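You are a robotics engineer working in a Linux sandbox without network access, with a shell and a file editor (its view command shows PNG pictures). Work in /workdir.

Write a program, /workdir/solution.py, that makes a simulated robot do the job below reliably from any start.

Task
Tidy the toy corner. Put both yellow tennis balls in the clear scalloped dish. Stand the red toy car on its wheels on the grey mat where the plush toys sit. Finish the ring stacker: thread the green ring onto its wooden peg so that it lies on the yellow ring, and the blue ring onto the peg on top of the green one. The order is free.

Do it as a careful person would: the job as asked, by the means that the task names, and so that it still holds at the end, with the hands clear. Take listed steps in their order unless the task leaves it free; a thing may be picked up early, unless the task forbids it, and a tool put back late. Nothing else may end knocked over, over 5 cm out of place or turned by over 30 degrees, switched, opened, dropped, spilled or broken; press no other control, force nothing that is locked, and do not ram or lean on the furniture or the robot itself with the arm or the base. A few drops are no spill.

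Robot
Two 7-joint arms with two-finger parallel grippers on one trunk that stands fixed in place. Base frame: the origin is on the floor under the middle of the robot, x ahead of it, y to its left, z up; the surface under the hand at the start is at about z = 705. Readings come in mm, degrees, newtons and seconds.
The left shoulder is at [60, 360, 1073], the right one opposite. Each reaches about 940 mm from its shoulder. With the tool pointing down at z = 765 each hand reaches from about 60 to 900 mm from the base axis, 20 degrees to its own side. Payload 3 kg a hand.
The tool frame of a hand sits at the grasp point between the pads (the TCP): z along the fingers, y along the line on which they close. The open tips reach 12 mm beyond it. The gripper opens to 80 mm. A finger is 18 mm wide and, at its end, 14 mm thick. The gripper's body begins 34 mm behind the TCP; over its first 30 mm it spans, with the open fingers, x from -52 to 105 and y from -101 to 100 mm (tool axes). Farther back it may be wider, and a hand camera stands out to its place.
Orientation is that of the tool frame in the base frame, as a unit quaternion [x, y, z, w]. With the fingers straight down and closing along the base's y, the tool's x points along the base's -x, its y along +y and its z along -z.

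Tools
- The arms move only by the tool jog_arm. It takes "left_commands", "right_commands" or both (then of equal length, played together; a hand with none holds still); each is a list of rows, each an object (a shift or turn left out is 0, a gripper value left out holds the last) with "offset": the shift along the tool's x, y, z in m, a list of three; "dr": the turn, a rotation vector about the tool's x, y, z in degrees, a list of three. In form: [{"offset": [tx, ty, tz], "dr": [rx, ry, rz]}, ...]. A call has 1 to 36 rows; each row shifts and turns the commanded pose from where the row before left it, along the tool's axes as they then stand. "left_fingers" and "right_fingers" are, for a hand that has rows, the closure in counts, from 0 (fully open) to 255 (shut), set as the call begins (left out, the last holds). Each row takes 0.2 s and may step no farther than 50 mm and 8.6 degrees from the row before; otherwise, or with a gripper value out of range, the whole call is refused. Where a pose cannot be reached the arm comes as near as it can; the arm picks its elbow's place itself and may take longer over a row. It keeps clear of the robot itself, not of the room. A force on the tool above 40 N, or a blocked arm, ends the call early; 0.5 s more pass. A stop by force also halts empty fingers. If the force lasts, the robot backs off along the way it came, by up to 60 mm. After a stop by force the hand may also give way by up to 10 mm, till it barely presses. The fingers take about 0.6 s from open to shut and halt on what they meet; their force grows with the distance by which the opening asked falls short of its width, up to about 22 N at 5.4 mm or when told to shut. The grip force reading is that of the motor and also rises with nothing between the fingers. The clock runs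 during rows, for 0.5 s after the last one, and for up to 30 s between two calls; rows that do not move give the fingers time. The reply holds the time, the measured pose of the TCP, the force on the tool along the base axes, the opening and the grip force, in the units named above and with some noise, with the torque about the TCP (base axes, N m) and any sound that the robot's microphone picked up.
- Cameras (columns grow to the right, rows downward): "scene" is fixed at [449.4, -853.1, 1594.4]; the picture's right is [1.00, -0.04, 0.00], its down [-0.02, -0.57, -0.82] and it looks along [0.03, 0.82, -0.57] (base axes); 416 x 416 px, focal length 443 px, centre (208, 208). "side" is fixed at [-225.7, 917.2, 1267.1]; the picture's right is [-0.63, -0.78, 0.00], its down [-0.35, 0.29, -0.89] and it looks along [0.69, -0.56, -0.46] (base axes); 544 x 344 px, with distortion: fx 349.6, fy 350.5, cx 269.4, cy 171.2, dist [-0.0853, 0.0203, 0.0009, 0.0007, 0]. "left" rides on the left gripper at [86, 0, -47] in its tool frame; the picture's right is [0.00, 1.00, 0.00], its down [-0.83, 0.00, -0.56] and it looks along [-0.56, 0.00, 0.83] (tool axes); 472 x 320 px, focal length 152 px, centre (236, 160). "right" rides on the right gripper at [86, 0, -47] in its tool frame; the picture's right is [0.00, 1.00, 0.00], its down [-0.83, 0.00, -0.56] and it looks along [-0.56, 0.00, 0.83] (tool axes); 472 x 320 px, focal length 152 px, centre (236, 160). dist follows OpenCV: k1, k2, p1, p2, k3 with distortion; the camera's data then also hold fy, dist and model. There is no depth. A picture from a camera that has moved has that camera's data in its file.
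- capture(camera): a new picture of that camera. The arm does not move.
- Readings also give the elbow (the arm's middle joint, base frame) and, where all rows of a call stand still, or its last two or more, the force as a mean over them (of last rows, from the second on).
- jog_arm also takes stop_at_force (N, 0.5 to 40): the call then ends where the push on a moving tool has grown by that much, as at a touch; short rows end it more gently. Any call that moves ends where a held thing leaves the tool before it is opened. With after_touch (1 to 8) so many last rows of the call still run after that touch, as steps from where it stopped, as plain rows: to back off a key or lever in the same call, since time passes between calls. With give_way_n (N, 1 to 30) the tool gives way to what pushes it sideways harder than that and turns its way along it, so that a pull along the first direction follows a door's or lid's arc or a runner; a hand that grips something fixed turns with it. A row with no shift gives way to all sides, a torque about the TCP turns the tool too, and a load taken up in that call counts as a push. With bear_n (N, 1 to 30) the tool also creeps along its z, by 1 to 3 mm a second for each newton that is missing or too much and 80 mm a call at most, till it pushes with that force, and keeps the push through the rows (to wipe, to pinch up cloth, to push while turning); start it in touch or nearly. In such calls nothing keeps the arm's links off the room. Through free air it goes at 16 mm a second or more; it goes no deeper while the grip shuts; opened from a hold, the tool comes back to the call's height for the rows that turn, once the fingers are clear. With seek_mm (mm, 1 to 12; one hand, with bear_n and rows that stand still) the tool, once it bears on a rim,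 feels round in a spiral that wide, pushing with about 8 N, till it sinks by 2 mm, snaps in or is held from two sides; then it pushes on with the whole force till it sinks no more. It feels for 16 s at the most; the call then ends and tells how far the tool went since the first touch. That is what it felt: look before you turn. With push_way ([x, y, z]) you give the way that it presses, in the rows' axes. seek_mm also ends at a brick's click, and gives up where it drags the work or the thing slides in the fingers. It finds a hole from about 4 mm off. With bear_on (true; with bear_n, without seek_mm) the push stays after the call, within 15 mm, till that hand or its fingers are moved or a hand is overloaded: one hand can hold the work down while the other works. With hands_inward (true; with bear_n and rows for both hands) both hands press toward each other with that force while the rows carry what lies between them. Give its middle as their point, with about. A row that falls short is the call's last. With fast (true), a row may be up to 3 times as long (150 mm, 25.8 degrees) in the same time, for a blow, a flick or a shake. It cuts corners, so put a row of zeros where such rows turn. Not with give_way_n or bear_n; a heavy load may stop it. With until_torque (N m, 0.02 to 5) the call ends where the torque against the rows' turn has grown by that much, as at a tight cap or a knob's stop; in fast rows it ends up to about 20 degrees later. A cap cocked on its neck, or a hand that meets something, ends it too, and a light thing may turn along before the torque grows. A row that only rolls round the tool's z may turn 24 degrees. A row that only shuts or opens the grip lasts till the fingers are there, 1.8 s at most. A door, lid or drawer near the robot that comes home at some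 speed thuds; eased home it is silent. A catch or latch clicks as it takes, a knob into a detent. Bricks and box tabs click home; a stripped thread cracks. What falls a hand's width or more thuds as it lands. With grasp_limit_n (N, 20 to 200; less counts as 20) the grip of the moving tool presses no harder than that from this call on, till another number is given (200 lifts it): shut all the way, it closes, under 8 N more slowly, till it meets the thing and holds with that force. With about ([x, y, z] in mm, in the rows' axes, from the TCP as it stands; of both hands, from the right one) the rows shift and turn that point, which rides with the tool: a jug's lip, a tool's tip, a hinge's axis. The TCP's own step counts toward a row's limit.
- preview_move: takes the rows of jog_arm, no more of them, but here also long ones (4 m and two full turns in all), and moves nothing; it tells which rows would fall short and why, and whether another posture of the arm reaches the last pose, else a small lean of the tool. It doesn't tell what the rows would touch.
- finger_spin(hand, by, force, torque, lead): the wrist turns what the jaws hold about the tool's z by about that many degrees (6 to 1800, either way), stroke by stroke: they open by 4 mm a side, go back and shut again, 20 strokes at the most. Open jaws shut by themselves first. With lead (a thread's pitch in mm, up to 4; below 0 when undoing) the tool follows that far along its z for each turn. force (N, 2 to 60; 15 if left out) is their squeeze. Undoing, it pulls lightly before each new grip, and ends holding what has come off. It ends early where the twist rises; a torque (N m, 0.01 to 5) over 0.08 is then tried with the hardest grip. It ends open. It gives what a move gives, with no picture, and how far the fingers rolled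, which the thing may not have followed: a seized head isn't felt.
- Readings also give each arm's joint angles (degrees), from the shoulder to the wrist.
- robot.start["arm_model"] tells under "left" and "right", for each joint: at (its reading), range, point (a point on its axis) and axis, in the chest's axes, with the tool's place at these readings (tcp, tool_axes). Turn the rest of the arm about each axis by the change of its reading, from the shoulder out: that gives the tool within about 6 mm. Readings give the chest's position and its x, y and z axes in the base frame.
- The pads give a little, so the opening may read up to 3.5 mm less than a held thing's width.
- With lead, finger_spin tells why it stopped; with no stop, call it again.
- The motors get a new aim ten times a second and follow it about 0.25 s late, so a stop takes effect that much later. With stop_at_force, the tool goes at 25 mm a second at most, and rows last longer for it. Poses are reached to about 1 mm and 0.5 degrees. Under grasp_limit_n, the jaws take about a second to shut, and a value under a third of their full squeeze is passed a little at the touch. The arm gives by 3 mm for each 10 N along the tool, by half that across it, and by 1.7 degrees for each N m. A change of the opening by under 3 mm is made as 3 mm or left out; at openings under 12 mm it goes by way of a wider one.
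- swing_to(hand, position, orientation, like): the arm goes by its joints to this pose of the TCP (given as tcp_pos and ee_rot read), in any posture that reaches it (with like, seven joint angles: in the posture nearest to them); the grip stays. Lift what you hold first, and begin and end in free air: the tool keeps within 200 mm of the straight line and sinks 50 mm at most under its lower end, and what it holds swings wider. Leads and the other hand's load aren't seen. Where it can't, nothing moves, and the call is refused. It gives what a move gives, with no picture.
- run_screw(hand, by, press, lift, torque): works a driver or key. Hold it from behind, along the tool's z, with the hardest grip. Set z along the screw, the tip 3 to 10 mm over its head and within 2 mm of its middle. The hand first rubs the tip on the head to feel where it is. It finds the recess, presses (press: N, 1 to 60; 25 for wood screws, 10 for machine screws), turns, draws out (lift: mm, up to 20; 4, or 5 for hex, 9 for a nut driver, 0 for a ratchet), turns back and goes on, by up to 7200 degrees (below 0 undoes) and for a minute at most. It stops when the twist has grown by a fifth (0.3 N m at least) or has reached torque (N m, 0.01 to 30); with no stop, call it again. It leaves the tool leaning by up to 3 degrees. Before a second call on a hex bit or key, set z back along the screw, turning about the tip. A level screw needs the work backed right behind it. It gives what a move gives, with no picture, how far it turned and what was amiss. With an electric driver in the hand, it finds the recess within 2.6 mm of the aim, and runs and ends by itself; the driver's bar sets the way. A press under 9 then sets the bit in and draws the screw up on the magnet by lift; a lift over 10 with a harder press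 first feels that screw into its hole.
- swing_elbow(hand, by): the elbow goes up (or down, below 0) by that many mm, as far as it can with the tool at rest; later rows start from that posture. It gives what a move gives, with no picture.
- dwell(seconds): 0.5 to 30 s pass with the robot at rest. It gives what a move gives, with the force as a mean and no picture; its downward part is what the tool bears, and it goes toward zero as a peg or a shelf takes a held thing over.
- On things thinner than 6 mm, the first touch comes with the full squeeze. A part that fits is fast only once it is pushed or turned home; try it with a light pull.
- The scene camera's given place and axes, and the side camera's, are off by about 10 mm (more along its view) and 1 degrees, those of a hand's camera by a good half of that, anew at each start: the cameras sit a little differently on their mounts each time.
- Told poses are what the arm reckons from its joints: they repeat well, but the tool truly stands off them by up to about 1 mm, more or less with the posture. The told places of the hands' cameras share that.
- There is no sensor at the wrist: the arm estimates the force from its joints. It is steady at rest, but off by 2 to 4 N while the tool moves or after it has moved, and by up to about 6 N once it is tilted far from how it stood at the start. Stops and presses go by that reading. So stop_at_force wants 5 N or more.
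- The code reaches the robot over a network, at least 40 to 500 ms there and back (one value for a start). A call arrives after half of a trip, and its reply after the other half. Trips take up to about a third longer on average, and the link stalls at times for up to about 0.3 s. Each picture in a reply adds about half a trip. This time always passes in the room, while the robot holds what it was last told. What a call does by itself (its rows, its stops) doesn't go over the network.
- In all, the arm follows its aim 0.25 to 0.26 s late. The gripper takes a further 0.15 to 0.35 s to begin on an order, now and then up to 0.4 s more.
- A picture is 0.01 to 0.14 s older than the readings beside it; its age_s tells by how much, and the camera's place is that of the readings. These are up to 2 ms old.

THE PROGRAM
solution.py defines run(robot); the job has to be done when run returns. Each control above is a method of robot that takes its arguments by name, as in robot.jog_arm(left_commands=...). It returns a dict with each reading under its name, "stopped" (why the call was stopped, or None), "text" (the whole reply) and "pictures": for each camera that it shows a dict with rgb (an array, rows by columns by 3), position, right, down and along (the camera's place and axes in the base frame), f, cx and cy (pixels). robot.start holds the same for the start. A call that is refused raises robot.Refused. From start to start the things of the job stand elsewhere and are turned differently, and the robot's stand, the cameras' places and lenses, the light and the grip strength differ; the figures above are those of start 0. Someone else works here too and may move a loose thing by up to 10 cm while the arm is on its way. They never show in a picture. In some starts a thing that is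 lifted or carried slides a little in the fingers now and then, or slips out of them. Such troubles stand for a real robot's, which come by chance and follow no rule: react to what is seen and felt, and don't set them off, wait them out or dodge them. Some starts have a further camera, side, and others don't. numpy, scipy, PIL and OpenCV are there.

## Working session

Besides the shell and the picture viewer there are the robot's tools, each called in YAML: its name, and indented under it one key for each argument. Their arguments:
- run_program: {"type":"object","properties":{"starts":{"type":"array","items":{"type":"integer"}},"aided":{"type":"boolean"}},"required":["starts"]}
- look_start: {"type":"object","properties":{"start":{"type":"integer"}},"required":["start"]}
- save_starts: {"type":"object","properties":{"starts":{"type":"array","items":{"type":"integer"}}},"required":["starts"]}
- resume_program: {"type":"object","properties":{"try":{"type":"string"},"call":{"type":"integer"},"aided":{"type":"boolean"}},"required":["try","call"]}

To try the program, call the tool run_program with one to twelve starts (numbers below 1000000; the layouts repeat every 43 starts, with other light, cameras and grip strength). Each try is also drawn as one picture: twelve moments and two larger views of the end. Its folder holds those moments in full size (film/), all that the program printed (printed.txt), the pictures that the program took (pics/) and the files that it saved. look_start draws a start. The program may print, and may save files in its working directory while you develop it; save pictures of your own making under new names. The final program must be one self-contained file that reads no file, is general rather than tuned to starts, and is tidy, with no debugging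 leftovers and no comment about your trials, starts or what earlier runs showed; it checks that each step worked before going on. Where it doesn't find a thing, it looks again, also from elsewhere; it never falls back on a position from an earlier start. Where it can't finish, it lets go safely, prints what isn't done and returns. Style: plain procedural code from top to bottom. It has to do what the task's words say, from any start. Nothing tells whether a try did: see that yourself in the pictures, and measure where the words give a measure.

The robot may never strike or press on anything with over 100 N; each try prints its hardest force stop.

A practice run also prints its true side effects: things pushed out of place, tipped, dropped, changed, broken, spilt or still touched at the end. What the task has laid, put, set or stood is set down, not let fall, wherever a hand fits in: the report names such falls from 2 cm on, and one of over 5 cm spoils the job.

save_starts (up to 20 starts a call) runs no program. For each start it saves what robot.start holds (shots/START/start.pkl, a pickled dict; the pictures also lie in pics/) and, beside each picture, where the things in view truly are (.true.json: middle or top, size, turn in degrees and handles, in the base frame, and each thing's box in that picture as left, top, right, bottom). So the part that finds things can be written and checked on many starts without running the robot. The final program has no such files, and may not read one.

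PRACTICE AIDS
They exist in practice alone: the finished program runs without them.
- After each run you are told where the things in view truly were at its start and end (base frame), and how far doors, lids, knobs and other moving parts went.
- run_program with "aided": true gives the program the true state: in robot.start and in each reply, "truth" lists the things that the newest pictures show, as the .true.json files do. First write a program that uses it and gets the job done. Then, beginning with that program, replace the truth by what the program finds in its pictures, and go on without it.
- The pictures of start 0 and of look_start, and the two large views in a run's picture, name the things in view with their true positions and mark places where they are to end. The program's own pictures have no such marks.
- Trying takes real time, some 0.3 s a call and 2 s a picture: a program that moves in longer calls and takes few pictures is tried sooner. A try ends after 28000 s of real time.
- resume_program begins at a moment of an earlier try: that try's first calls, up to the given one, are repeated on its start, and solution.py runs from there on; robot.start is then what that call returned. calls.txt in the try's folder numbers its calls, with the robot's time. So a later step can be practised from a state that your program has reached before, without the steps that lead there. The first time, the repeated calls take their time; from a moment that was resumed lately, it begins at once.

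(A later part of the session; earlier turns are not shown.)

```bash
cd /workdir; cat dev/parts/10_vision.py
```

```text
# ---------------------------------------------------------------- pictures

def camera_pose(world, view):
    """The told pose of the camera, corrected by the mounting error estimated so far."""
    error = world["mounts"][view["camera"]]
    return view["told_pos"] + view["told_rot"] @ error[:3], view["told_rot"] @ turn_by(error[3:])


def project(world, view, points):
    origin, rot = camera_pose(world, view)
    local = (points - origin) @ rot
    return local[..., :2] / np.maximum(local[..., 2:], 5.0) * view["f"] + view["centre"]


def back_project(world, view, pixels, height):
    origin, rot = camera_pose(world, view)
    rays = np.concatenate([(pixels - view["centre"]) / view["f"], np.ones_like(pixels[..., :1])], -1) @ rot.T
    return origin + rays * (origin[2] - height) / np.maximum(-rays[..., 2:], 1e-3)


def sample(image, pixels, outside=0.0):
    flat = pixels.reshape(-1, 2)
    values = ndimage.map_coordinates(image.astype(np.float32, copy=False), [flat[:, 1], flat[:, 0]],
                                     order=1, cval=outside)
    return values.reshape(pixels.shape[:-1])


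def on_table(world, points, margin=0.0):
    """Whether the points lie over the table or the mat; before the mat is found, roughly in reach."""
    x, y = points[..., 0], points[..., 1]
    if world["corner"] is None:
        return (x > 300) & (x < 1050) & (np.abs(y) < 700)
    x, y = x - world["corner"][0], y - world["corner"][1]
    left = np.where(x > 0, TABLE_LEFT + 60, TABLE_LEFT)
    return (x > TABLE_FRONT + margin) & (x < BACK_WALL - margin) & (y < left - margin) & (points[..., 1] > -1100)


def paint(mask, pixels):
    cv2.fillConvexPoly(mask, cv2.convexHull(np.clip(pixels, -4000, 4000).round().astype(np.int32)), 1)


def hand_mask(world, view, side):
    """The pixels that the camera's own fingers and palm cover."""
    pos, rot = hand_pose(world, side)
    half = world["reading"][side + "_width"] / 2
    mask = np.zeros(view["rgb"].shape[:2], np.uint8)
    parts = [grid((-24, 24), (-105, 105), (-31, -70)).reshape(-1, 3)]
    for sign in (-1, 1):
        tip = grid((-11, 11), (sign * (half - 1.5), sign * (half + 17)), (14, -9)).reshape(-1, 3)
        root = grid((-13, 13), (sign * (half - 1.5), sign * (half + 30)), (-25, -40)).reshape(-1, 3)
        parts.append(np.vstack([tip, root]))
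    for part in parts:
        paint(mask, project(world, view, pos + part @ rot.T))
    return mask > 0


def make_view(world, camera, picture):
    """Sort a picture's pixels by their colour relative to the wood of the table."""
    rgb = np.asarray(picture["rgb"], np.float32)
    f, centre = float(picture["f"]), np.array([picture["cx"], picture["cy"]]) - 0.5
    if picture.get("dist") is not None:
        lens = np.array([[f, 0, centre[0]], [0, picture.get("fy", f), centre[1]], [0, 0, 1]])
        pinhole = np.array([[f, 0, centre[0]], [0, f, centre[1]], [0, 0, 1]])
        rgb = cv2.undistort(rgb, lens, np.array(picture["dist"], float), None, pinhole)
    axes = np.column_stack([picture["right"], picture["down"], picture["along"]])
    view = {"camera": camera, "rgb": rgb, "f": f, "centre": centre,
            "told_pos": np.array(picture["position"], float), "told_rot": Rotation.from_matrix(axes).as_matrix()}
    view["hidden"] = hand_mask(world, view, camera) if camera in HANDS else np.zeros(rgb.shape[:2], bool)
    view["pixels"] = grid(np.arange(rgb.shape[0]), np.arange(rgb.shape[1]))[..., ::-1]
    log = np.log(cv2.GaussianBlur(rgb, (0, 0), 0.7) + 4)
    red, blue = log[..., 0] - log[..., 1], log[..., 2] - log[..., 1]
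    wood = on_table(world, back_project(world, view, view["pixels"], TABLE)) & ~view["hidden"]
    wood &= (red > -0.08) & (red < 0.32) & (blue > -0.8) & (blue < -0.24)
    if camera not in world["wood"] or wood.sum() > world["wood"][camera][0]:
        tint = (np.median(red[wood]), np.median(blue[wood])) if wood.sum() > 500 else (0.12, -0.46)
        world["wood"][camera] = (wood.sum(), *tint)
    _, wood_red, wood_blue = world["wood"][camera]
    red, blue = red - wood_red, blue - wood_blue
    r, g, b = np.moveaxis(rgb / np.exp([wood_red, 0, wood_blue]).astype(np.float32), -1, 0)
    scarlet = (red > 0.5) & (blue > -0.5)
    view.update(red=red, blue=blue, light=log[..., 1])
    view["masks"] = {"ball": (blue < -0.6) & (red < -0.06) & (red > -0.42),
                     "green": (red < -0.4) & (blue < 0.08) & (blue > -0.95),
                     "blue": (red < -0.3) & (blue > 0.55),
                     "car": scarlet,
                     "stacker": scarlet | ((blue < -0.42) & (red > -0.06))}
    view["yellow"] = (blue < -0.42) & (red > -0.06) & (red < 0.7)
    view["strength"] = {"ball": g - b, "green": g - r, "blue": b - r, "car": r - g, "stacker": r - b}
    return view


# ---------------------------------------------------------------- finding things

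def rest_height(world, kind, points):
    """The height of a thing's middle where it lies on the table or in the dish."""
    height = np.full(np.shape(points)[:-1], TABLE + MIDDLE_HEIGHT[kind])
    dish = world["things"].get("dish")
    if dish is not None and kind not in ("dish", "stacker"):
        height = height + DISH_FLOOR * (apart(points, dish["pos"]) < DISH_RIM - 15)
    return height


def match_scores(world, view, kind, places, rot):
    """For each place: the share of the shape's picture that has its colour, less the share around it."""
    points = np.vstack(SHAPES[kind][0])
    points = points[::max(1, len(points) // 110) | 1] @ rot.T
    pixels = project(world, view, places[:, None] + points)
    rim = np.take_along_axis(pixels, (pixels @ circle(20).T).argmax(1)[..., None], 1)
    rim = np.concatenate([rim, (rim + np.roll(rim, 1, 1)) / 2], 1)
    middle = (rim.max(1, keepdims=True) + rim.min(1, keepdims=True)) / 2
    shares = []
    for scales in ((0.55, 0.7, 0.85), (1.2, 1.35)):
        probes = np.concatenate([middle + scale * (rim - middle) for scale in scales], 1)
        seen = 1 - sample(view["hidden"], probes, 1.0)
        shares.append((sample(view["masks"][kind], probes) * seen).sum(1) / np.maximum(seen.sum(1), 0.55 * seen.shape[1]))
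    return shares[0] - 0.7 * shares[1]


def outline(world, view, kind, pos, rot):
    """Points of the shape's outline as the camera should see it, with their pixels and outward normals."""
    coloured, plain = SHAPES[kind]
    hulls = []
    for part in coloured + plain:
        points = pos + part @ rot.T
        pixels = project(world, view, points)
        order = cv2.convexHull(pixels.astype(np.float32), returnPoints=False)[:, 0]
        points, pixels = points[order], pixels[order]
        edges = np.roll(pixels, -1, 0) - pixels
        lengths = np.linalg.norm(edges, axis=1) + 1e-9
        normals = np.column_stack([edges[:, 1], -edges[:, 0]]) / lengths[:, None]
        normals *= np.sign(np.sum(normals * (pixels - pixels.mean(0))))
        hulls.append((points, pixels, lengths, normals))
    found = []
    for index, (points, pixels, lengths, normals) in enumerate(hulls[:len(coloured)]):
        ends = np.cumsum(lengths)
        along = np.linspace(0, ends[-1], int(np.clip(ends[-1] / 1.5, 30, 120)), endpoint=False)
        edge = np.searchsorted(ends, along, side="right")
        share = (1 - (ends[edge] - along) / lengths[edge])[:, None]
        after = (edge + 1) % len(points)
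        spots = pixels[edge] + share * (pixels[after] - pixels[edge])
        free = np.ones(len(spots), bool)
        for other, (_, corners, _, sides) in enumerate(hulls):
            if other != index:
                free &= ((spots + 1.5 * normals[edge]) @ sides.T - np.sum(corners * sides, 1)).max(1) > 0.5
        found.append(np.hstack([points[edge] + share * (points[after] - points[edge]), spots, normals[edge]])[free])
    found = np.vstack(found)
    return found[:, :3], found[:, 3:5], found[:, 5:]


def edge_offsets(view, kind, pixels, normals, reach):
    """How far along each normal the colour's edge lies, whether there is one, and whether it can be seen."""
    steps = np.arange(-reach - 1.5, reach + 1.6, 0.5)
    profile = sample(view["strength"][kind], pixels[:, None] + steps[:, None] * normals[:, None])
    fall = -ndimage.gaussian_filter1d(profile, 1.4, axis=1, order=1, mode="nearest")
    peak = (fall * np.exp(-0.5 * (steps / (1.5 * reach)) ** 2))[:, 3:-3].argmax(1) + 3
    before, at, after = (fall[np.arange(len(fall)), peak + k] for k in (-1, 0, 1))
    offsets = steps[peak] + 0.5 * np.clip((before - after) / np.minimum(2 * (before - 2 * at + after), -1e-6), -1, 1)
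    inner, outer = (pixels + (offsets + k)[:, None] * normals for k in (-2.0, 3.0))
    seen = (sample(view["hidden"], pixels - 2 * normals, 1.0) < 0.5) & (sample(view["hidden"], pixels + 3 * normals, 1.0) < 0.5)
    mask = view["masks"][kind]
    return offsets, seen & (at > 0.5) & (sample(mask, inner) > 0.5) & (sample(mask, outer) < 0.5), seen


def fit_outline(world, view, kind, pos, rot, slack=(60.0, 60.0, 5.0), axes=()):
    """Shift the shape, and turn it about the given axes, till its outline lies on the picture's edges."""
    origin, camera = camera_pose(world, view)
    first, turned, blur = pos, np.zeros(len(axes)), 0.0
    prior = np.diag(1 / np.square([*slack, *[0.35] * len(axes), 0.25]))
    for reach in (7.0, 5.0, 4.0, 3.0, 2.0, 2.0):
        points, pixels, normals = outline(world, view, kind, pos, rot)
        if len(points) < 12:
            return None
        offsets, good, seen = edge_offsets(view, kind, pixels, normals, reach)
        if good.sum() < 12:
            return None
        local = (points - origin) @ camera
        slope = np.column_stack([normals, -np.sum(normals * local[:, :2], 1) / local[:, 2]])
        slope = view["f"] / local[:, 2:] * slope @ camera.T
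        jacobian = np.column_stack([slope, *[np.sum(slope * np.cross(axis, points - pos), 1) for axis in axes],
                                    np.ones(len(points))])
        miss, step = offsets - blur, np.zeros(len(prior))
        for _ in range(4):
            weights = good / (1 + ((miss - jacobian @ step) / (0.3 * reach)) ** 2) * 40 / max(good.sum(), 40)
            normal = jacobian.T @ (weights[:, None] * jacobian) + prior
            step = np.linalg.solve(normal, jacobian.T @ (weights * miss) - prior @ np.r_[pos - first, turned, blur])
        pos, turned, blur = pos + step[:3], turned + step[3:-1], blur + step[-1]
        for axis, angle in zip(axes, step[3:-1]):
            rot = turn_by(angle * axis) @ rot
    distance = np.linalg.norm(pos - origin)
    close = good & (np.abs(miss - jacobian @ step) < 0.7 + 0.8 * view["f"] / distance)
    normal[:3, :3] += np.eye(3) / 60.0 ** 2 - prior[:3, :3]
    return {"pos": pos, "rot": rot, "spread": np.linalg.inv(normal)[:3, :3], "distance": distance,
            "quality": close.sum() / max(seen.sum(), 0.55 * len(seen))}


def silhouette(world, view, parts, pos, rot):
    mask = np.zeros(view["hidden"].shape, np.uint8)
    for part in parts:
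        paint(mask, project(world, view, pos + part @ rot.T))
    return mask > 0


def is_car(world, view, fit):
    """Other red toys reach out beyond the car's outline, or are red where its wheels would be."""
    body = silhouette(world, view, SHAPES["car"][0], fit["pos"], fit["rot"])
    blobs = ndimage.label(view["masks"]["car"] & ~view["hidden"])[0]
    red = np.isin(blobs, np.setdiff1d(blobs[body], 0))
    if not (red & body).any() or (red & ~ndimage.binary_dilation(body, iterations=2)).sum() > 0.12 * body.sum():
        return False
    near = np.sign((camera_pose(world, view)[0] - fit["pos"]) @ fit["rot"][:, 1])
    hubs = np.array([(x + 9 * c, near * CAR_TRACK / 2, CAR_WHEEL + 9 * s - CAR_MIDDLE)
                     for x in (-CAR_AXLE, CAR_AXLE) for c, s in circle(8)])
    pixels = project(world, view, fit["pos"] + hubs @ fit["rot"].T)
    wheels = sample(view["strength"]["car"], pixels)
    return np.percentile(wheels, 40) < 0.35 * np.median(view["strength"]["car"][red & body])


def resting_turns(kind):
    """The ways in which a thing may stand on the table."""
    return turn_z(np.arange(0.0, 360.0, 15.0)) if kind == "car" else np.eye(3)[None]


def find_shapes(world, view, kind):
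    """All places in the picture where the colour and the outline agree with the shape, best first."""
    mask = view["yellow"] if kind == "stacker" else view["masks"][kind]
    mask = ndimage.binary_opening(mask & ~view["hidden"])
    height = TABLE + MIDDLE_HEIGHT[kind]
    places = back_project(world, view, view["pixels"][mask], height + 18 * (kind == "stacker"))
    cell = 12.0 if kind == "car" else 8.0
    places = np.unique(np.round(places[on_table(world, places, -30)] / cell), axis=0) * cell
    places = places[np.argsort(apart(places, view["told_pos"]))[:1200]]
    known = [thing for thing in world["tracks"] if thing["kind"] == kind and thing["checked"] and not is_held(world, thing)]
    places = np.vstack([places, *[thing["pos"] for thing in known]])
    places[:, 2] = rest_height(world, kind, places)
    if kind in RING_SEAT and "stacker" in world["things"]:
        seats = grid((-4, 0, 4), (-4, 0, 4), [RING_SEAT[kind]]).reshape(-1, 3)
        places = np.vstack([places, seats + world["things"]["stacker"]["pos"] * (1, 1, 0)])
    if not len(places):
        return []
    turns = np.array([*resting_turns(kind), *[thing["rot"] for thing in known if kind == "car"]])
    scores = np.array([match_scores(world, view, kind, places, rot) for rot in turns])
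    fits = []
    for _ in range(8):
        best = scores.max(0).argmax()
        if scores[:, best].max() < 0.4:
            break
        around = np.linalg.norm(places - places[best], axis=1) < 45
        tries = []
        for turn in np.argsort(-scores[:, around].max(1))[:6]:
            place = places[around][scores[turn, around].argmax()]
            fit = fit_outline(world, view, kind, place, turns[turn], axes=[UP] if kind == "car" else [])
            if fit is not None:
                fit["match"] = match_scores(world, view, kind, fit["pos"][None], fit["rot"])[0]
                fit["rest"] = place[2] if place[2] > height + 20 else float(rest_height(world, kind, fit["pos"]))
                tries.append(fit)
        fit = max(tries, key=lambda fit: fit["quality"] + fit["match"], default=None)
        fresh = fit is not None and all(np.linalg.norm(fit["pos"] - other["pos"]) > 40 for other in fits)
        if fresh and (kind != "car" or is_car(world, view, fit)):
            fits.append(fit)
        scores[:, around] = 0
    return sorted(fits, key=lambda fit: -fit["quality"] - fit["match"])


def plane_fit(world, view, pos, error, quality):
    """A find whose height was taken as given, so that it tells nothing of the distance."""
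    ray = pos - camera_pose(world, view)[0]
    return {"pos": pos, "rot": np.eye(3), "spread": error ** 2 * np.eye(3) + 0.1 * np.outer(ray, ray),
            "rest": pos[2], "distance": np.linalg.norm(ray), "quality": float(quality), "match": 1.0}


def find_dish(world, view):
    """The glass shows as fine bright lines: look for a ring of them, then fit a circle to its rim."""
    bright = np.log(cv2.GaussianBlur(view["rgb"] @ np.float32([0.2, 0.35, 0.45]), (0, 0), 0.6) + 4)
    lines = np.minimum(cv2.morphologyEx(bright, cv2.MORPH_TOPHAT, np.ones((5, 5), np.uint8)), 0.16)
    plain = (np.abs(view["red"]) < 0.25) & (view["blue"] > -0.25) & (view["blue"] < 0.6) & ~view["hidden"]
    plain = ndimage.binary_erosion(plain, iterations=3)
    height, cell = TABLE + DISH_HEIGHT, 3.0
    plane = grid(np.arange(150, 1250, cell), np.arange(-900, 1000, cell), [height])[:, :, 0]
    pixels = project(world, view, plane)
    seen = (sample(plain, pixels) * on_table(world, plane, -60)).astype(np.float32)
    flat = sample(lines, pixels) * seen
    radius = np.linalg.norm(grid(np.arange(-47, 48), np.arange(-47, 48)), axis=-1) * cell
    means = []
    for low, high in ((DISH_RIM - 22, DISH_RIM + 4), (DISH_RIM + 8, DISH_RIM + 30)):
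        kernel = ((radius > low) & (radius < high)).astype(np.float32)
        means.append(cv2.filter2D(flat, -1, kernel) / np.maximum(cv2.filter2D(seen, -1, kernel), 0.5 * kernel.sum()))
    score = (means[0] - means[1]) * on_table(world, plane, 60)
    pos = plane[np.unravel_index(score.argmax(), score.shape)]
    rays = np.column_stack([circle(120), np.zeros(120)])
    radii = np.arange(DISH_RIM - 16, DISH_RIM + 16.1, 1.0)
    for _ in range(4):
        pixels = project(world, view, pos + rays[:, None] * radii[:, None])
        profile = ndimage.uniform_filter(sample(lines, pixels), (3, 2), mode=("wrap", "nearest"))
        beyond = sample(lines, project(world, view, pos + rays[:, None] * (radii[:, None] + 9)))
        profile -= ndimage.uniform_filter(beyond, (3, 5), mode=("wrap", "nearest"))
        seen = sample(plain, pixels).mean(1) > 0.8
        good = seen & (profile.max(1) > 0.03)
        if good.sum() < 30:
            return []
        miss, step = radii[profile.argmax(1)] - DISH_RIM, np.zeros(2)
        for _ in range(5):
            weights = good / (1 + ((miss - rays[:, :2] @ step) / 3) ** 2)
            step = np.linalg.solve(rays[:, :2].T @ (weights[:, None] * rays[:, :2]), rays[:, :2].T @ (weights * miss))
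        pos = pos + np.r_[step, 0]
    close = good & (np.abs(miss - rays[:, :2] @ step) < 5)
    return [plane_fit(world, view, pos, 3.0, close.sum() / max(seen.sum(), 75))]


def find_mat(world, view):
    """The free corner of the mat, where two edges between wood and something darker and greyer meet."""
    cell, span = 4.0, 80
    plane = grid(np.arange(350, 1300, cell), np.arange(-500, 1200, cell), [TABLE])[:, :, 0]
    pixels = project(world, view, plane)
    red, blue, light = (cv2.blur(sample(view[key], pixels), (3, 3)) for key in ("red", "blue", "light"))
    seen = cv2.blur(sample(view["hidden"], pixels, 1.0), (3, 3)) < 0.01
    wood = seen & (np.abs(red) < 0.15) & (np.abs(blue) < 0.2)
    runs = []
    for axis in (0, 1):
        redder, bluer, lighter = (np.roll(layer, -3, axis) - np.roll(layer, 3, axis) for layer in (red, blue, light))
        edge = np.roll(wood, 3, axis) & np.roll(seen, -3, axis) & (np.abs(redder) < 0.12)
        edge &= (bluer > 0.05) & (bluer < 0.3) & (lighter < -0.25) & (lighter > -1.0)
        runs.append(ndimage.uniform_filter1d(edge.astype(np.float32), span, 1 - axis, mode="constant", origin=-span // 2))
    score = cv2.GaussianBlur(np.sqrt(np.maximum(runs[0] * runs[1], 0)), (0, 0), 1.5)
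    return [plane_fit(world, view, plane[np.unravel_index(score.argmax(), score.shape)], 7.0, score.max())]
```

```bash
cd /workdir; cat dev/parts/20_track.py dev/parts/30_room.py; cat dev/debug.py; cat dev/ed.py
```

```text
# ---------------------------------------------------------------- keeping track of things

def hand_pose(world, side):
    reading = world["reading"]
    return np.array(reading[side + "_tcp_pos"], float), Rotation.from_quat(reading[side + "_ee_rot"]).as_matrix()


def is_held(world, thing):
    return world["load"] is not None and world["load"]["thing"] is thing


def calibrate(world):
    """Adjust the cameras' mounts and the places of things together, so that all sightings agree."""
    cameras, anchors, sightings = list(world["mounts"]), world["anchors"], world["sightings"]
    camera = np.array([cameras.index(sighting["camera"]) for sighting in sightings])
    anchor, told_pos, told_rot, seen, weight = (np.array([sighting[key] for sighting in sightings])
                                                for key in ("anchor", "told_pos", "told_rot", "local", "weight"))
    doubt = [(4, 4, 7, 0.011, 0.011, 0.011) if name in HANDS else (12, 12, 20, 0.02, 0.02, 0.02) for name in cameras]
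    split, rows = 6 * len(cameras), np.arange(len(sightings))[:, None]
    prior = 1 / np.square(np.r_[np.ravel(doubt), np.tile((500, 500, 0.7), len(anchors))])
    wanted = np.r_[np.zeros(split), np.ravel([(*spot["pos"][:2], spot["rest"]) for spot in anchors])]
    state = np.r_[np.ravel(list(world["mounts"].values())), np.ravel([spot["pos"] for spot in anchors])]
    for _ in range(10):
        mounts, places = state[:split].reshape(-1, 6), state[split:].reshape(-1, 3)
        twist = turn_by(mounts[camera, 3:])
        told = np.einsum("ni,nij->nj", places[anchor] - told_pos, told_rot) - mounts[camera, :3]
        local = np.einsum("ni,nij->nj", told, twist)
        miss = np.einsum("nij,nj->ni", weight, local - seen)
        slopes = weight @ np.concatenate([-twist.swapaxes(1, 2), cross_matrix(local), (told_rot @ twist).swapaxes(1, 2)], 2)
        columns = np.hstack([6 * camera[:, None] + np.arange(6), split + 3 * anchor[:, None] + np.arange(3)])
        jacobian = np.zeros((len(sightings), len(state), 3))
        jacobian[rows, columns] = slopes.swapaxes(1, 2)
        jacobian = jacobian.swapaxes(1, 2).reshape(-1, len(state))
        trust = np.repeat(1 / (1 + np.sum(miss ** 2, 1) / 6), 3)
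        normal = jacobian.T @ (trust[:, None] * jacobian) + np.diag(prior)
        state = state - np.linalg.solve(normal, jacobian.T @ (trust * miss.ravel()) + prior * (state - wanted))
    world["mounts"] = dict(zip(cameras, state[:split].reshape(-1, 6)))
    for spot, place in zip(anchors, state[split:].reshape(-1, 3)):
        spot["pos"] = place
    for sighting, error in zip(sightings, np.linalg.norm(miss, axis=1)):
        sighting["error"] = error


def anchor_anew(world, track, pos, rest):
    """Begin a new series of sightings for a thing that is new or has moved."""
    world["anchors"].append({"pos": np.array(pos, float), "rest": rest, "track": track})
    track.update(anchor=len(world["anchors"]) - 1, pos=np.array(pos, float), nearest=np.inf)


def looks_gone(world, view, track):
    """Whether the picture shows the thing's last place clearly, and without the thing."""
    pixels = project(world, view, track["pos"] + 20 * np.column_stack([circle(8), np.zeros(8)]))
    if sample(view["hidden"], pixels, 1.0).max() > 0:
        return False
    return track["kind"] not in SHAPES or match_scores(world, view, track["kind"], track["pos"][None], track["rot"])[0] < 0.3


def note_fits(world, view, kind, fits):
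    """Give each find to the known thing that it belongs to, or else make it a new one."""
    tracks = [track for track in world["tracks"] if track["kind"] == kind and not is_held(world, track)]
    origin, camera = camera_pose(world, view)
    noted = []
    for fit in sorted(fits, key=lambda fit: min((apart(fit["pos"], t["pos"]) for t in tracks), default=0)):
        track = min(tracks, key=lambda track: apart(fit["pos"], track["pos"]), default=None)
        gap = np.inf if track is None else apart(fit["pos"], track["pos"])
        same = gap < 15 + 0.05 * (fit["distance"] + (0 if track is None else min(track["nearest"], 1500)))
        if same or (gap < 170 and fit["distance"] < 600 and looks_gone(world, view, track)):
            tracks = [other for other in tracks if other is not track]
        else:
            track = {"kind": kind, "belief": 0.0, "rot": fit["rot"], "shifts": 0}
            world["tracks"].append(track)
        if not same or fit["rest"] != world["anchors"][track["anchor"]]["rest"]:
            anchor_anew(world, track, fit["pos"], fit["rest"])
        local = (fit["pos"] - origin) @ camera
        spread = camera.T @ fit["spread"] @ camera + 0.015 ** 2 * np.outer(local, local)
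        spread += (0.4 + 0.3 * fit["distance"] / view["f"]) ** 2 * np.eye(3)
        sighting = {key: view[key] for key in ("camera", "told_pos", "told_rot")}
        sighting.update(anchor=track["anchor"], local=local, weight=np.linalg.cholesky(np.linalg.inv(spread)).T)
        world["sightings"].append(sighting)
        track["belief"] += max(fit["quality"] - LEAST_QUALITY[kind] + 0.05, 0.0) * min(1.0, 400 / fit["distance"]) ** 2
        noted.append((track, fit, sighting))
    for track in tracks:
        distance = np.linalg.norm(track["pos"] - origin)
        if distance < 450 and kind != "mat" and looks_gone(world, view, track):
            track["belief"] *= 0.5
    return noted


def rank_tracks(world):
    """The most believed track of each kind is the thing itself; of balls there are two."""
    ranked = sorted(world["tracks"], key=lambda track: (not is_held(world, track), -track["belief"]))
    world["things"] = {track["kind"]: track for track in ranked[::-1]}
    world["balls"] = [track for track in ranked if track["kind"] == "ball"][:2]
    world["corner"] = world["things"]["mat"]["pos"] if "mat" in world["things"] else None


def study(world, view):
    """Find all things in a view, and bring the calibration and their places up to date."""
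    if view["camera"] in HANDS:
        world["views"].append(view)
    for kind, least in LEAST_QUALITY.items():
        finder = {"mat": find_mat, "dish": find_dish}.get(kind)
        fits = finder(world, view) if finder else find_shapes(world, view, kind)
        known = [thing["pos"] for thing in real_things(world) if thing["kind"] == kind and thing["checked"]]
        fits = [fit for fit in fits if fit["quality"] >= least - 0.15 * any(apart(fit["pos"], pos) < 12 for pos in known)
                and fit["match"] > 0.4
                and abs(fit["pos"][2] - fit["rest"]) < 6 + 0.02 * fit["distance"]]
        noted = note_fits(world, view, kind, fits)
        if not noted:
            continue
        calibrate(world)
        for track, fit, sighting in noted:
            origin, camera = camera_pose(world, view)
            ray = camera @ sighting["local"]
            place = origin + ray * (fit["rest"] - origin[2]) / ray[2]
            if sighting["error"] > 5 and fit["distance"] < 500 and kind != "mat":
                anchor_anew(world, track, place, fit["rest"])
                sighting["anchor"] = track["anchor"]
            if fit["distance"] < max(300, track["nearest"]):
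                track["rot"] = fit["rot"] @ turn_z(180.0 * (fit["rot"][:, 0] @ track["rot"][:, 0] < 0))
            track["checked"] = track.get("checked") or (view["camera"] in HANDS and fit["distance"] < 480)
            track.update(view=view, nearest=min(track["nearest"], fit["distance"]),
                         close=place if fit["distance"] < 280 and kind != "mat" else None)
        for track in world["tracks"]:
            if not is_held(world, track):
                fresh = track["view"] is view and track["close"] is not None
                track["pos"] = track["close"] if fresh else world["anchors"][track["anchor"]]["pos"]
        rank_tracks(world)
    rank_tracks(world)


def real_things(world):
    return [thing for kind, thing in world["things"].items() if kind not in ("mat", "ball")] + world["balls"]


# ---------------------------------------------------------------- free space

def count_votes(world, view):
    """Each voxel gets a vote for being free where bare table shows behind it, and against where it doesn't."""
    bare = (np.abs(view["red"]) < 0.17) & (view["blue"] > -0.24) & (view["blue"] < 0.32)
    useful = on_table(world, back_project(world, view, view["pixels"], TABLE)) & ~view["hidden"]
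    things = real_things(world)
    for spot in world["anchors"]:
        kind = spot["track"]["kind"]
        if any(spot["track"] is thing for thing in things):
            radius, top = BULK[kind][-1][0] + (40 if kind == "car" else 6), max(height for _, height in BULK[kind])
            hull = lathe([(radius, 0), (radius, top / 2), (25 if kind == "stacker" else radius, top + 4)], 12)
            useful &= ~silhouette(world, view, [hull], spot["pos"] - MIDDLE_HEIGHT[kind] * UP, np.eye(3))
    verdict = np.where(useful, ndimage.binary_erosion(bare) + 2 * ~bare, 0).astype(np.uint8)
    origin = camera_pose(world, view)[0]
    near = (apart(VOXELS, origin) < 520) & (VOXELS[..., 2] < origin[2] - 40)
    pixels = project(world, view, VOXELS[near])
    votes = ndimage.map_coordinates(verdict, [pixels[:, 1], pixels[:, 0]], order=0)
    world["free votes"][near] += votes == 1
    world["full votes"][near] += votes == 2


def clutter_heights(world):
    """A height map of the toys that are not part of the job: the full voxels that stand on the table."""
    while world["views"]:
        count_votes(world, world["views"].pop())
    full = (world["full votes"] >= 2) & (world["free votes"] <= 0.1 * world["full votes"])
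    full = ndimage.binary_opening(full, np.ones((2, 2, 1)))
    for level in range(1, full.shape[2]):
        full[..., level] &= ndimage.binary_dilation(full[..., level - 1])
    heights = ndimage.maximum_filter((full * (VOXELS[..., 2] - TABLE + 10)).max(2), 3)
    cells = (MAP - VOXELS[0, 0, 0, :2]) / 8
    return ndimage.map_coordinates(heights, [cells[..., 0], cells[..., 1]], order=0)


def height_map(world, without):
    """The height above the table of everything in the room, but for the things named."""
    heights = clutter_heights(world)
    heights[MAP[..., 0] < 200] = 44
    for arm in world["arms"].values():
        heights[apart(MAP, arm["points"][0]) < 90] = 430
    if world["corner"] is not None:
        x, y = np.moveaxis(MAP - world["corner"][:2], -1, 0)
        heights[(x > PLUSH_TOYS[0]) & (y > PLUSH_TOYS[1])] = 280
        heights[(x > BACK_WALL) | (y > LEFT_WALL) | ((x > CURTAIN[0]) & (y > CURTAIN[1]))] = 2000
    for thing in real_things(world):
        if not any(thing is other for other in without):
            offsets = MAP - thing["pos"][:2]
            if thing["kind"] == "car":
                axis = thing["rot"][:2, 0]
                offsets = offsets - np.clip(offsets @ axis, -32, 32)[..., None] * axis
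            radii, tops = np.array(BULK[thing["kind"]], float).T
            foot = max(0.0, round(thing["pos"][2] - MIDDLE_HEIGHT[thing["kind"]] - TABLE - 0.4))
            heights = np.maximum(heights, np.interp(np.linalg.norm(offsets, axis=-1), radii, tops + foot, right=0))
    return heights


def floor_maps(world, *without):
    """For spheres of several sizes: how low their middles may go at each place. The table is left out."""
    heights = height_map(world, without)
    floors = np.zeros((len(MAP_RADII), *heights.shape), np.float32)
    for below, level in zip((0, *MAP_LEVELS), MAP_LEVELS):
        gaps = cv2.distanceTransform((heights <= below).astype(np.uint8), cv2.DIST_L2, 5) * MAP_CELL
        for floor, radius in zip(floors, MAP_RADII):
            near = gaps < radius
            floor[near] = np.maximum(floor[near], TABLE + level + np.sqrt(radius ** 2 - gaps[near] ** 2))
    return floors


def lift_needed(floors, spheres, margin):
    """How far a body of spheres (x, y, z, radius) has to rise to keep the margin; below zero if it has room."""
    size = np.minimum(np.searchsorted(MAP_RADII, spheres[..., 3] + margin), len(MAP_RADII) - 1)
    cells = np.clip(np.round((spheres[..., :2] - MAP[0, 0]) / MAP_CELL), 0, np.array(MAP.shape[:2]) - 1).astype(int)
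    return (floors[size, cells[..., 0], cells[..., 1]] - spheres[..., 2]).max(-1)


def tightness(floors, spheres):
    """A cost for little room round a body, infinite where it would touch something."""
    tight = [lift_needed(floors, spheres, margin) > 0 for margin in (2, 7, 14, 26)]
    return np.where(tight[0], np.inf, 4.0 * tight[1] + 2.0 * tight[2] + 0.7 * tight[3])


def place_spheres(spheres, pos, rot):
    centres = pos[..., None, :] + spheres[..., :3] @ np.swapaxes(rot, -1, -2)
    return np.concatenate([centres, np.broadcast_to(spheres[..., 3:], (*centres.shape[:-1], 1))], -1)


def hand_spheres(opening):
    """Spheres that cover the fingers, the palm, the camera and the wrist, in the tool frame."""
    fingers = [(0, side * (opening / 2 + out), z, radius)
               for side in (-1, 1) for out, z, radius in ((6, 4, 10), (9, -10, 11), (15, -25, 14))]
    palm = [(x, y, -48, 16) for x in (-9, 9) for y in range(-88, 89, 22)] + [(0, y, -75, 32) for y in range(-70, 71, 35)]
    camera = [(-38, -12, -62, 20), (-38, 12, -62, 20), (94, 0, -66, 22), (60, 0, -82, 16), (30, 0, -95, 20)]
    return np.array(fingers + palm + camera + [(0, 0, -120, 52), (0, 0, -165, 52), (0, 0, -207, 56), (0, 0, -245, 52)], float)


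def load_spheres(kind):
    """Spheres that cover a thing, round its middle."""
    if kind == "ball":
        return np.array([(0, 0, 0, BALL_RADIUS)])
    if kind == "car":
        return np.array([(x, y, -13, 21) for x in (-42, 0, 42) for y in (-12, 12)] + [(-9, 0, 10, 24)], float)
    return np.array([(0, 0, 2, 11)] + [(*spot, 2, 11) for spot in circle(12) * (RING_RADIUS[kind] - 10)], float)


# ---------------------------------------------------------------- the arms' joints

def make_arm(start, side):
    model, chest = start["arm_model"][side], np.array(start["chest position"], float)
    axes = np.array(model["axis"], float)
    return {"at": np.array(model["at"], float), "range": np.array(model["range"], float).T,
            "points": np.array(model["point"], float) + chest, "axes": axes / np.linalg.norm(axes, axis=1)[:, None],
            "tcp": np.array(model["tcp"], float) + chest,
            "rot": Rotation.from_matrix(np.array(model["tool_axes"], float).T).as_matrix(), "neighbour": np.zeros((1, 4))}


def joints(world, side):
    return np.array(world["reading"][side + "_joint angles"], float)


def forward(arm, angles):
    """The tool's place and axes, and each joint's point and axis, for any number of postures."""
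    turns = np.radians(angles - arm["at"])[..., None, None]
    spin = cross_matrix(arm["axes"])
    turns = np.eye(3) + np.sin(turns) * spin + (1 - np.cos(turns)) * (spin @ spin)
    rot, shift = np.broadcast_to(np.eye(3), (*angles.shape[:-1], 3, 3)), 0.0
    points, axes = [], []
    for joint, (point, axis) in enumerate(zip(arm["points"], arm["axes"])):
        points.append(rot @ point + shift)
        axes.append(rot @ axis)
        rot = rot @ turns[..., joint, :, :]
        shift = points[-1] - rot @ point
    return rot @ arm["tcp"] + shift, rot @ arm["rot"], np.stack(points, -2), np.stack(axes, -2)


def solve_joints(arm, pos, rot, angles, steps, settle=0):
    """Move each posture to its tool pose, in the first steps also untwisting the arm. Tells which ones got there."""
    for step in range(steps + 1):
        tcp, tool, points, axes = forward(arm, angles)
        miss = np.hstack([(pos - tcp) / 300, Rotation.from_matrix(rot @ tool.swapaxes(1, 2)).as_rotvec()])
        if step == steps:
            return angles, np.linalg.norm(miss, axis=1) < 0.006
        slopes = np.concatenate([np.cross(axes, tcp[:, None] - points) / 300, axes], 2)
        damping = (0.05 * np.sum(miss ** 2, 1) + 1e-5)[:, None, None] * np.eye(6)
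        inverse = slopes @ np.linalg.inv(slopes.swapaxes(1, 2) @ slopes + damping)
        change = inverse @ miss[..., None]
        if step < settle:
            low, high = arm["range"]
            ease = np.clip(angles, low + 25, high - 25) - angles - angles * (0, 0, 0.3, 0, 0.08, 0, 0)
            ease = np.radians(0.6 * ease)[..., None]
            change = change + ease - inverse @ (slopes.swapaxes(1, 2) @ ease)
        change = change[..., 0] * np.minimum(1, 0.4 / (np.abs(change).max(1) + 1e-9))
        angles = np.clip(angles + np.degrees(change), arm["range"][0] + 4, arm["range"][1] - 4)


def find_postures(arm, pos, rot):
    """Postures for tool poses, from several first guesses. Returns the index of each one's pose, and its angles."""
    wrists = np.array([(0, 50, roll) for roll in (-175, -110, -40, 30, 95)] + [(-75, 30, -120), (75, 30, -120), (-75, 30, 30), (75, 30, 30)])
    index = np.repeat(np.arange(len(pos)), len(wrists))
    base = heading_of(pos - 200 * rot[:, :, 2] - arm["points"][0]) * np.sign(arm["axes"][0, 2])
    guesses = np.column_stack([base[index], np.tile((25, 0, 100), (len(index), 1)), np.tile(wrists, (len(pos), 1))])
    angles, reached = solve_joints(arm, pos[index], rot[index], guesses, 36, settle=26)
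    index, angles = index[reached], angles[reached]
    distinct = np.unique(np.column_stack([index, np.round(angles / 25)]), axis=0, return_index=True)[1]
    return index[distinct], angles[distinct]


def trace(arm, angles, positions, rots):
    """Follow paths of tool poses from the given postures. Returns the postures, and which paths were followed."""
    postures, followed = [], True
    for step in range(positions.shape[1]):
        angles, reached = solve_joints(arm, positions[:, step], rots[:, step], angles, 4)
        postures.append(angles)
        followed = followed & reached
    return np.stack(postures, 1), followed


def arm_spheres(arm, angles):
    """Spheres that cover the elbow, the forearm and the wrist. The two arms are mirror images."""
    _, _, points, axes = forward(arm, angles)
    elbow, wrist, hinge = points[..., 3, :], points[..., 4, :], axes[..., 5, :] * np.sign(arm["axes"][0, 2])
    back = axes[..., 4, :] * np.sign(np.sum(axes[..., 4, :] * (elbow - wrist), -1, keepdims=True))
    parts = [(points[..., 2, :], 62), (elbow + 55 * axes[..., 3, :], 60), (elbow - 55 * axes[..., 3, :], 60),
             (wrist + 300 * back, 62), (wrist + 220 * back, 60), (wrist + 150 * back + 50 * hinge, 56),
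             (wrist + 75 * back + 78 * hinge, 48), (wrist + 74 * hinge, 54), (wrist, 55), ((wrist + points[..., 6, :]) / 2, 54)]
    return np.stack([np.concatenate([centre, np.full_like(centre[..., :1], radius)], -1) for centre, radius in parts], -2)


def body_spheres(arm, angles):
    pos, rot, _, _ = forward(arm, angles)
    return np.concatenate([arm_spheres(arm, angles), place_spheres(hand_spheres(80.0), pos, rot)], -2)


def least_gap(spheres, others):
    gaps = cdist(spheres[..., :3].reshape(-1, 3), others[:, :3]) - others[:, 3]
    return (gaps.min(1).reshape(spheres.shape[:-1]) - spheres[..., 3]).min(-1)


def strain(arm, floors, angles):
    """A cost for postures near a joint's stop, at full stretch, twisted, or close to the room or the resting arm."""
    slack = np.minimum(angles - arm["range"][0], arm["range"][1] - angles)
    cost = (np.clip(1 - slack / 22, 0, 1) ** 2).sum(-1) * 6 + np.clip((55 - angles[..., 3]) / 25, 0, 2) ** 2 * 2
    cost += (np.abs(angles[..., 2]) / 70) ** 2 + (np.abs(angles[..., 4]) / 130) ** 2
    spheres = arm_spheres(arm, angles)
    height = (spheres[..., 2] - spheres[..., 3]).min(-1) - TABLE
    cost += 3.0 * (lift_needed(floors, spheres, 40) > 0) + np.clip(40 - height, 0, None) / 10
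    touching = (lift_needed(floors, spheres, 10) > 0) | (height < 8) | (least_gap(spheres, arm["neighbour"]) < 70)
    return np.where(touching, np.inf, cost)




# ================================================================ DEBUG (practice only)
import time as _time, pickle as _pickle
np.set_printoptions(suppress=True, precision=1, linewidth=200)
_NM={'ball':'tennis ball','green':'green stacking ring','blue':'blue stacking ring','car':'toy car','stacker':'ring stacker','dish':'clear scalloped dish'}
_D={'n':0,'log':open('log.txt','w'),'pics':[],'calls':0,'last':{}}
def _p(*a, loud=False):
    print(*a, file=_D['log'], flush=True)
    if loud: print(*a)
_send0=send
_DROP=0
_rng=np.random.default_rng(int(_time.time()*1e3)%100000)
def _send(world, tool, **a):
    l=world['load']
    if _DROP and l is not None and tool=='jog_arm' and l['grip']['use']!='drag' and l['side']+'_fingers' not in a:
        key=l['side']+'_commands'; rows=a.get(key,[]); k=l['thing']['kind']
        if len(rows)>4 and _D.setdefault('drops',{}).get(k,0)<1+(k=='ball') and _rng.random()<_DROP:
            _D['drops'][k]=_D['drops'].get(k,0)+1; n=int(_rng.integers(1,len(rows)-2))
            r=_send0(world,tool,**dict(a,**{key:rows[:n]}))
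            if r: return r
            _p('t%.0f DROP'%world['reading']['t'],k,l['thing']['pos'].round(),loud=True)
            wd=min(80,(70 if k=='ball' else world['reading'][l['side']+'_width'])+7)
            _send0(world,tool,**{key:rows[n:n+3],l['side']+'_fingers':round(255*(1-wd/80))})
            _send0(world,tool,**{key:[{}],l['side']+'_fingers':255})
            return 'by as much as was asked'
    return _send0(world,tool,**a)
def send(world, tool, **a):
    r=_send(world, tool, **a); R=world['reading']; _D['calls']+=1
    side=a.get('hand') or ('left' if 'left_commands' in a else 'right')
    _p('  #%d t%.0f'%(_D['calls'],R['t']),tool,side[0],len(a.get(side+'_commands',[])) or '',a.get(side+'_fingers',''),'p',np.array(R[side+'_tcp_pos']),'q',np.round(R[side+'_joint angles']).astype(int).tolist(),
       ('dq %.0f'%np.abs(np.array(a['like'])-R[side+'_joint angles']).max()) if 'like' in a else '','F',R[side+'_force'],'w',R[side+'_width'],(r or '')[:150],R.get('heard') or '')
    if r and 'by as much as was asked' not in r: _p('t%.0f STOP'%R['t'],tool,(world['load']['thing']['kind']+' z%.0f'%(world['load']['thing']['pos'][2]-705)) if world['load'] else '',r.split('): ')[-1][:50],loud=True)
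    return r
def _truth(T,t):
    L=[u for u in T if u['name']==_NM.get(t['kind']) and 'centre' in u]
    return min(L,key=lambda u:np.linalg.norm(np.array(u['centre'])-t['pos']),default=None)
_note=note_fits
def note_fits(world,view,kind,fits):
    view.setdefault('fits',[]).extend((kind,f) for f in fits)
    return _note(world,view,kind,fits)
_see=see_ring
def see_ring(world,view):
    l=world['load']; p0,r0=l['pos'].copy(),l['rot'].copy(); _see(world,view)
    _p('    load',l['thing']['kind'],'was',p0,'now',l['pos'],'' if np.abs(p0-l['pos']).max()>0 else 'NOFIT')
class _Robot:
    def __init__(s,r): s.r=r
    def __getattr__(s,k): return getattr(s.r,k)
    def capture(s,camera):
        r=s.r.capture(camera=camera); _D['calls']+=1; _D['n']+=1; _D['truth']=r.get('truth',[]); _D['pic']=r['pictures'][camera]; return r
_look=look
def look(world,camera):
    v=_look(world,camera); T=_D['truth']; out=[]
    for t in world['tracks']:
        if t['view'] is v or is_held(world,t):
            u=_truth(T,t); f=[f for k,f in v.get('fits',[]) if k==t['kind'] and apart(f['pos'],t['pos'])<50]
            real=any(t is x for x in real_things(world)) or t is world['things'].get('mat')
            s='%s%s'%(t['kind'][:2],'' if real else '?')+('H' if is_held(world,t) else '')+('(q%.2f d%.0f)'%(f[0]['quality'],f[0]['distance']) if f else '')
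            if u is not None:
                s+=str((t['pos']-u['centre'])[:3 if is_held(world,t) else 2])
                if t['kind']=='car': s+='y%.0f'%(wrap(2*(heading_of(t['rot'][:,0])-u['yaw']))/2)
                if u.get('tilt',0)>2 and t['kind']!='ball': s+='tilt%d'%u['tilt']
            else: s+='@'+str(t['pos'].round())
            out.append(s)
    _p(' #%d look'%_D['calls'],_D['n'],camera,' '.join(out))
    for u in T:
        if 'centre' in u and u['name']!='tennis ball' and 'wheels' not in u['name']:
            o=_D['last'].get(u['name']); _D['last'][u['name']]=u['centre']
            if o is not None and np.linalg.norm(np.array(o)-u['centre'])>2.5: _p('      moved',u['name'],o,'->',u['centre'])
    _D['pics'].append((camera,_D['pic'],{k:x for k,x in world['reading'].items() if k not in('pictures','text','truth')},T,{k:x.copy() for k,x in world['mounts'].items()},world['corner'],
        None if world['load'] is None else dict(world['load'],thing={k:world['load']['thing'][k] for k in('kind','pos','rot')})))
    return v
def _wrap(name,show,loud=False):
    f=globals()[name]
    def g(*a,**k):
        t=_time.process_time(); r=f(*a,**k); s=show(a,r)
        if s: _p('t%.0f'%a[0]['reading']['t'],name,s,'(%.1fs)'%(_time.process_time()-t),loud=loud and (loud is True or loud(r)))
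        return r
    globals()[name]=g
_wrap('plan_pick',lambda a,r:'%s@%s '%(a[1]['kind'],a[1]['pos'].round())+('NONE' if r is None else '%s %s c%.1f head %.0f lean %.0f -> %s'%(r['side'],r['use'],r['cost'],heading_of(r['option']['rot'][:,0]),np.degrees(np.arccos(min(1,-r['option']['rot'][2,2]))),r['place'].round())),lambda r:r is None)
_wrap('plan_route',lambda a,r:'NONE' if r is None else '',True)
_wrap('approach',lambda a,r:a[1]['kind']+' FAILED' if r is None else '',True)
_wrap('grasp',lambda a,r:'%s %s %s %s'%(a[1]['kind'],a[2]['side'],a[2]['use'],r),lambda r:not r)
_wrap('carry',lambda a,r:'%s %s'%(a[1],r),lambda r:r is None)
_wrap('lower',lambda a,r:'%s z %.1f'%(r,a[0]['load']['thing']['pos'][2]-a[1][2]),lambda r:not r)
_wrap('glide',lambda a,r:'' if r else 'short by %s'%(hand_pose(a[0],a[1])[0]-a[2][-1][0]))
_wrap('check_on',lambda a,r:'%s %s'%(a[1]['kind'],a[1]['checked']))
_wrap('forget',lambda a,r:'%s@%s'%(a[1]['kind'],a[1]['pos'].round()),True)
_wrap('survey',lambda a,r:' '.join('%s %s %s'%(c,m[:3],np.degrees(m[3:]).round(2)) for c,m in a[0]['mounts'].items())+' corner %s'%a[0]['corner'])
_make=make_world
def make_world(robot):
    _D['world']=_make(robot); return _D['world']
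_run=run
def run(robot):
    try: _run(_Robot(robot))
    finally:
        w=_D['world']; _p('end t%.0f pics %d cpu %.0f'%(w['reading']['t'],_D['n'],_time.process_time()),loud=True)
        _p(' '.join('%s %s %s'%(c,m[:3],np.degrees(m[3:]).round(2)) for c,m in w['mounts'].items()))
        _pickle.dump(_D['pics'],open('pics.pkl','wb')); np.save('heights.npy',height_map(w,()).astype(np.int16))
def sub(p,*pairs):
    s=open(p).read()
    for a,b in pairs:
        assert s.count(a)==1,(p,a,s.count(a))
        s=s.replace(a,b)
    open(p,'w').write(s)
def cut(p,a,b,new):
    s=open(p).read(); i=s.index(a); j=s.index(b,i) if b else len(s); open(p,'w').write(s[:i]+new+s[j:])
```

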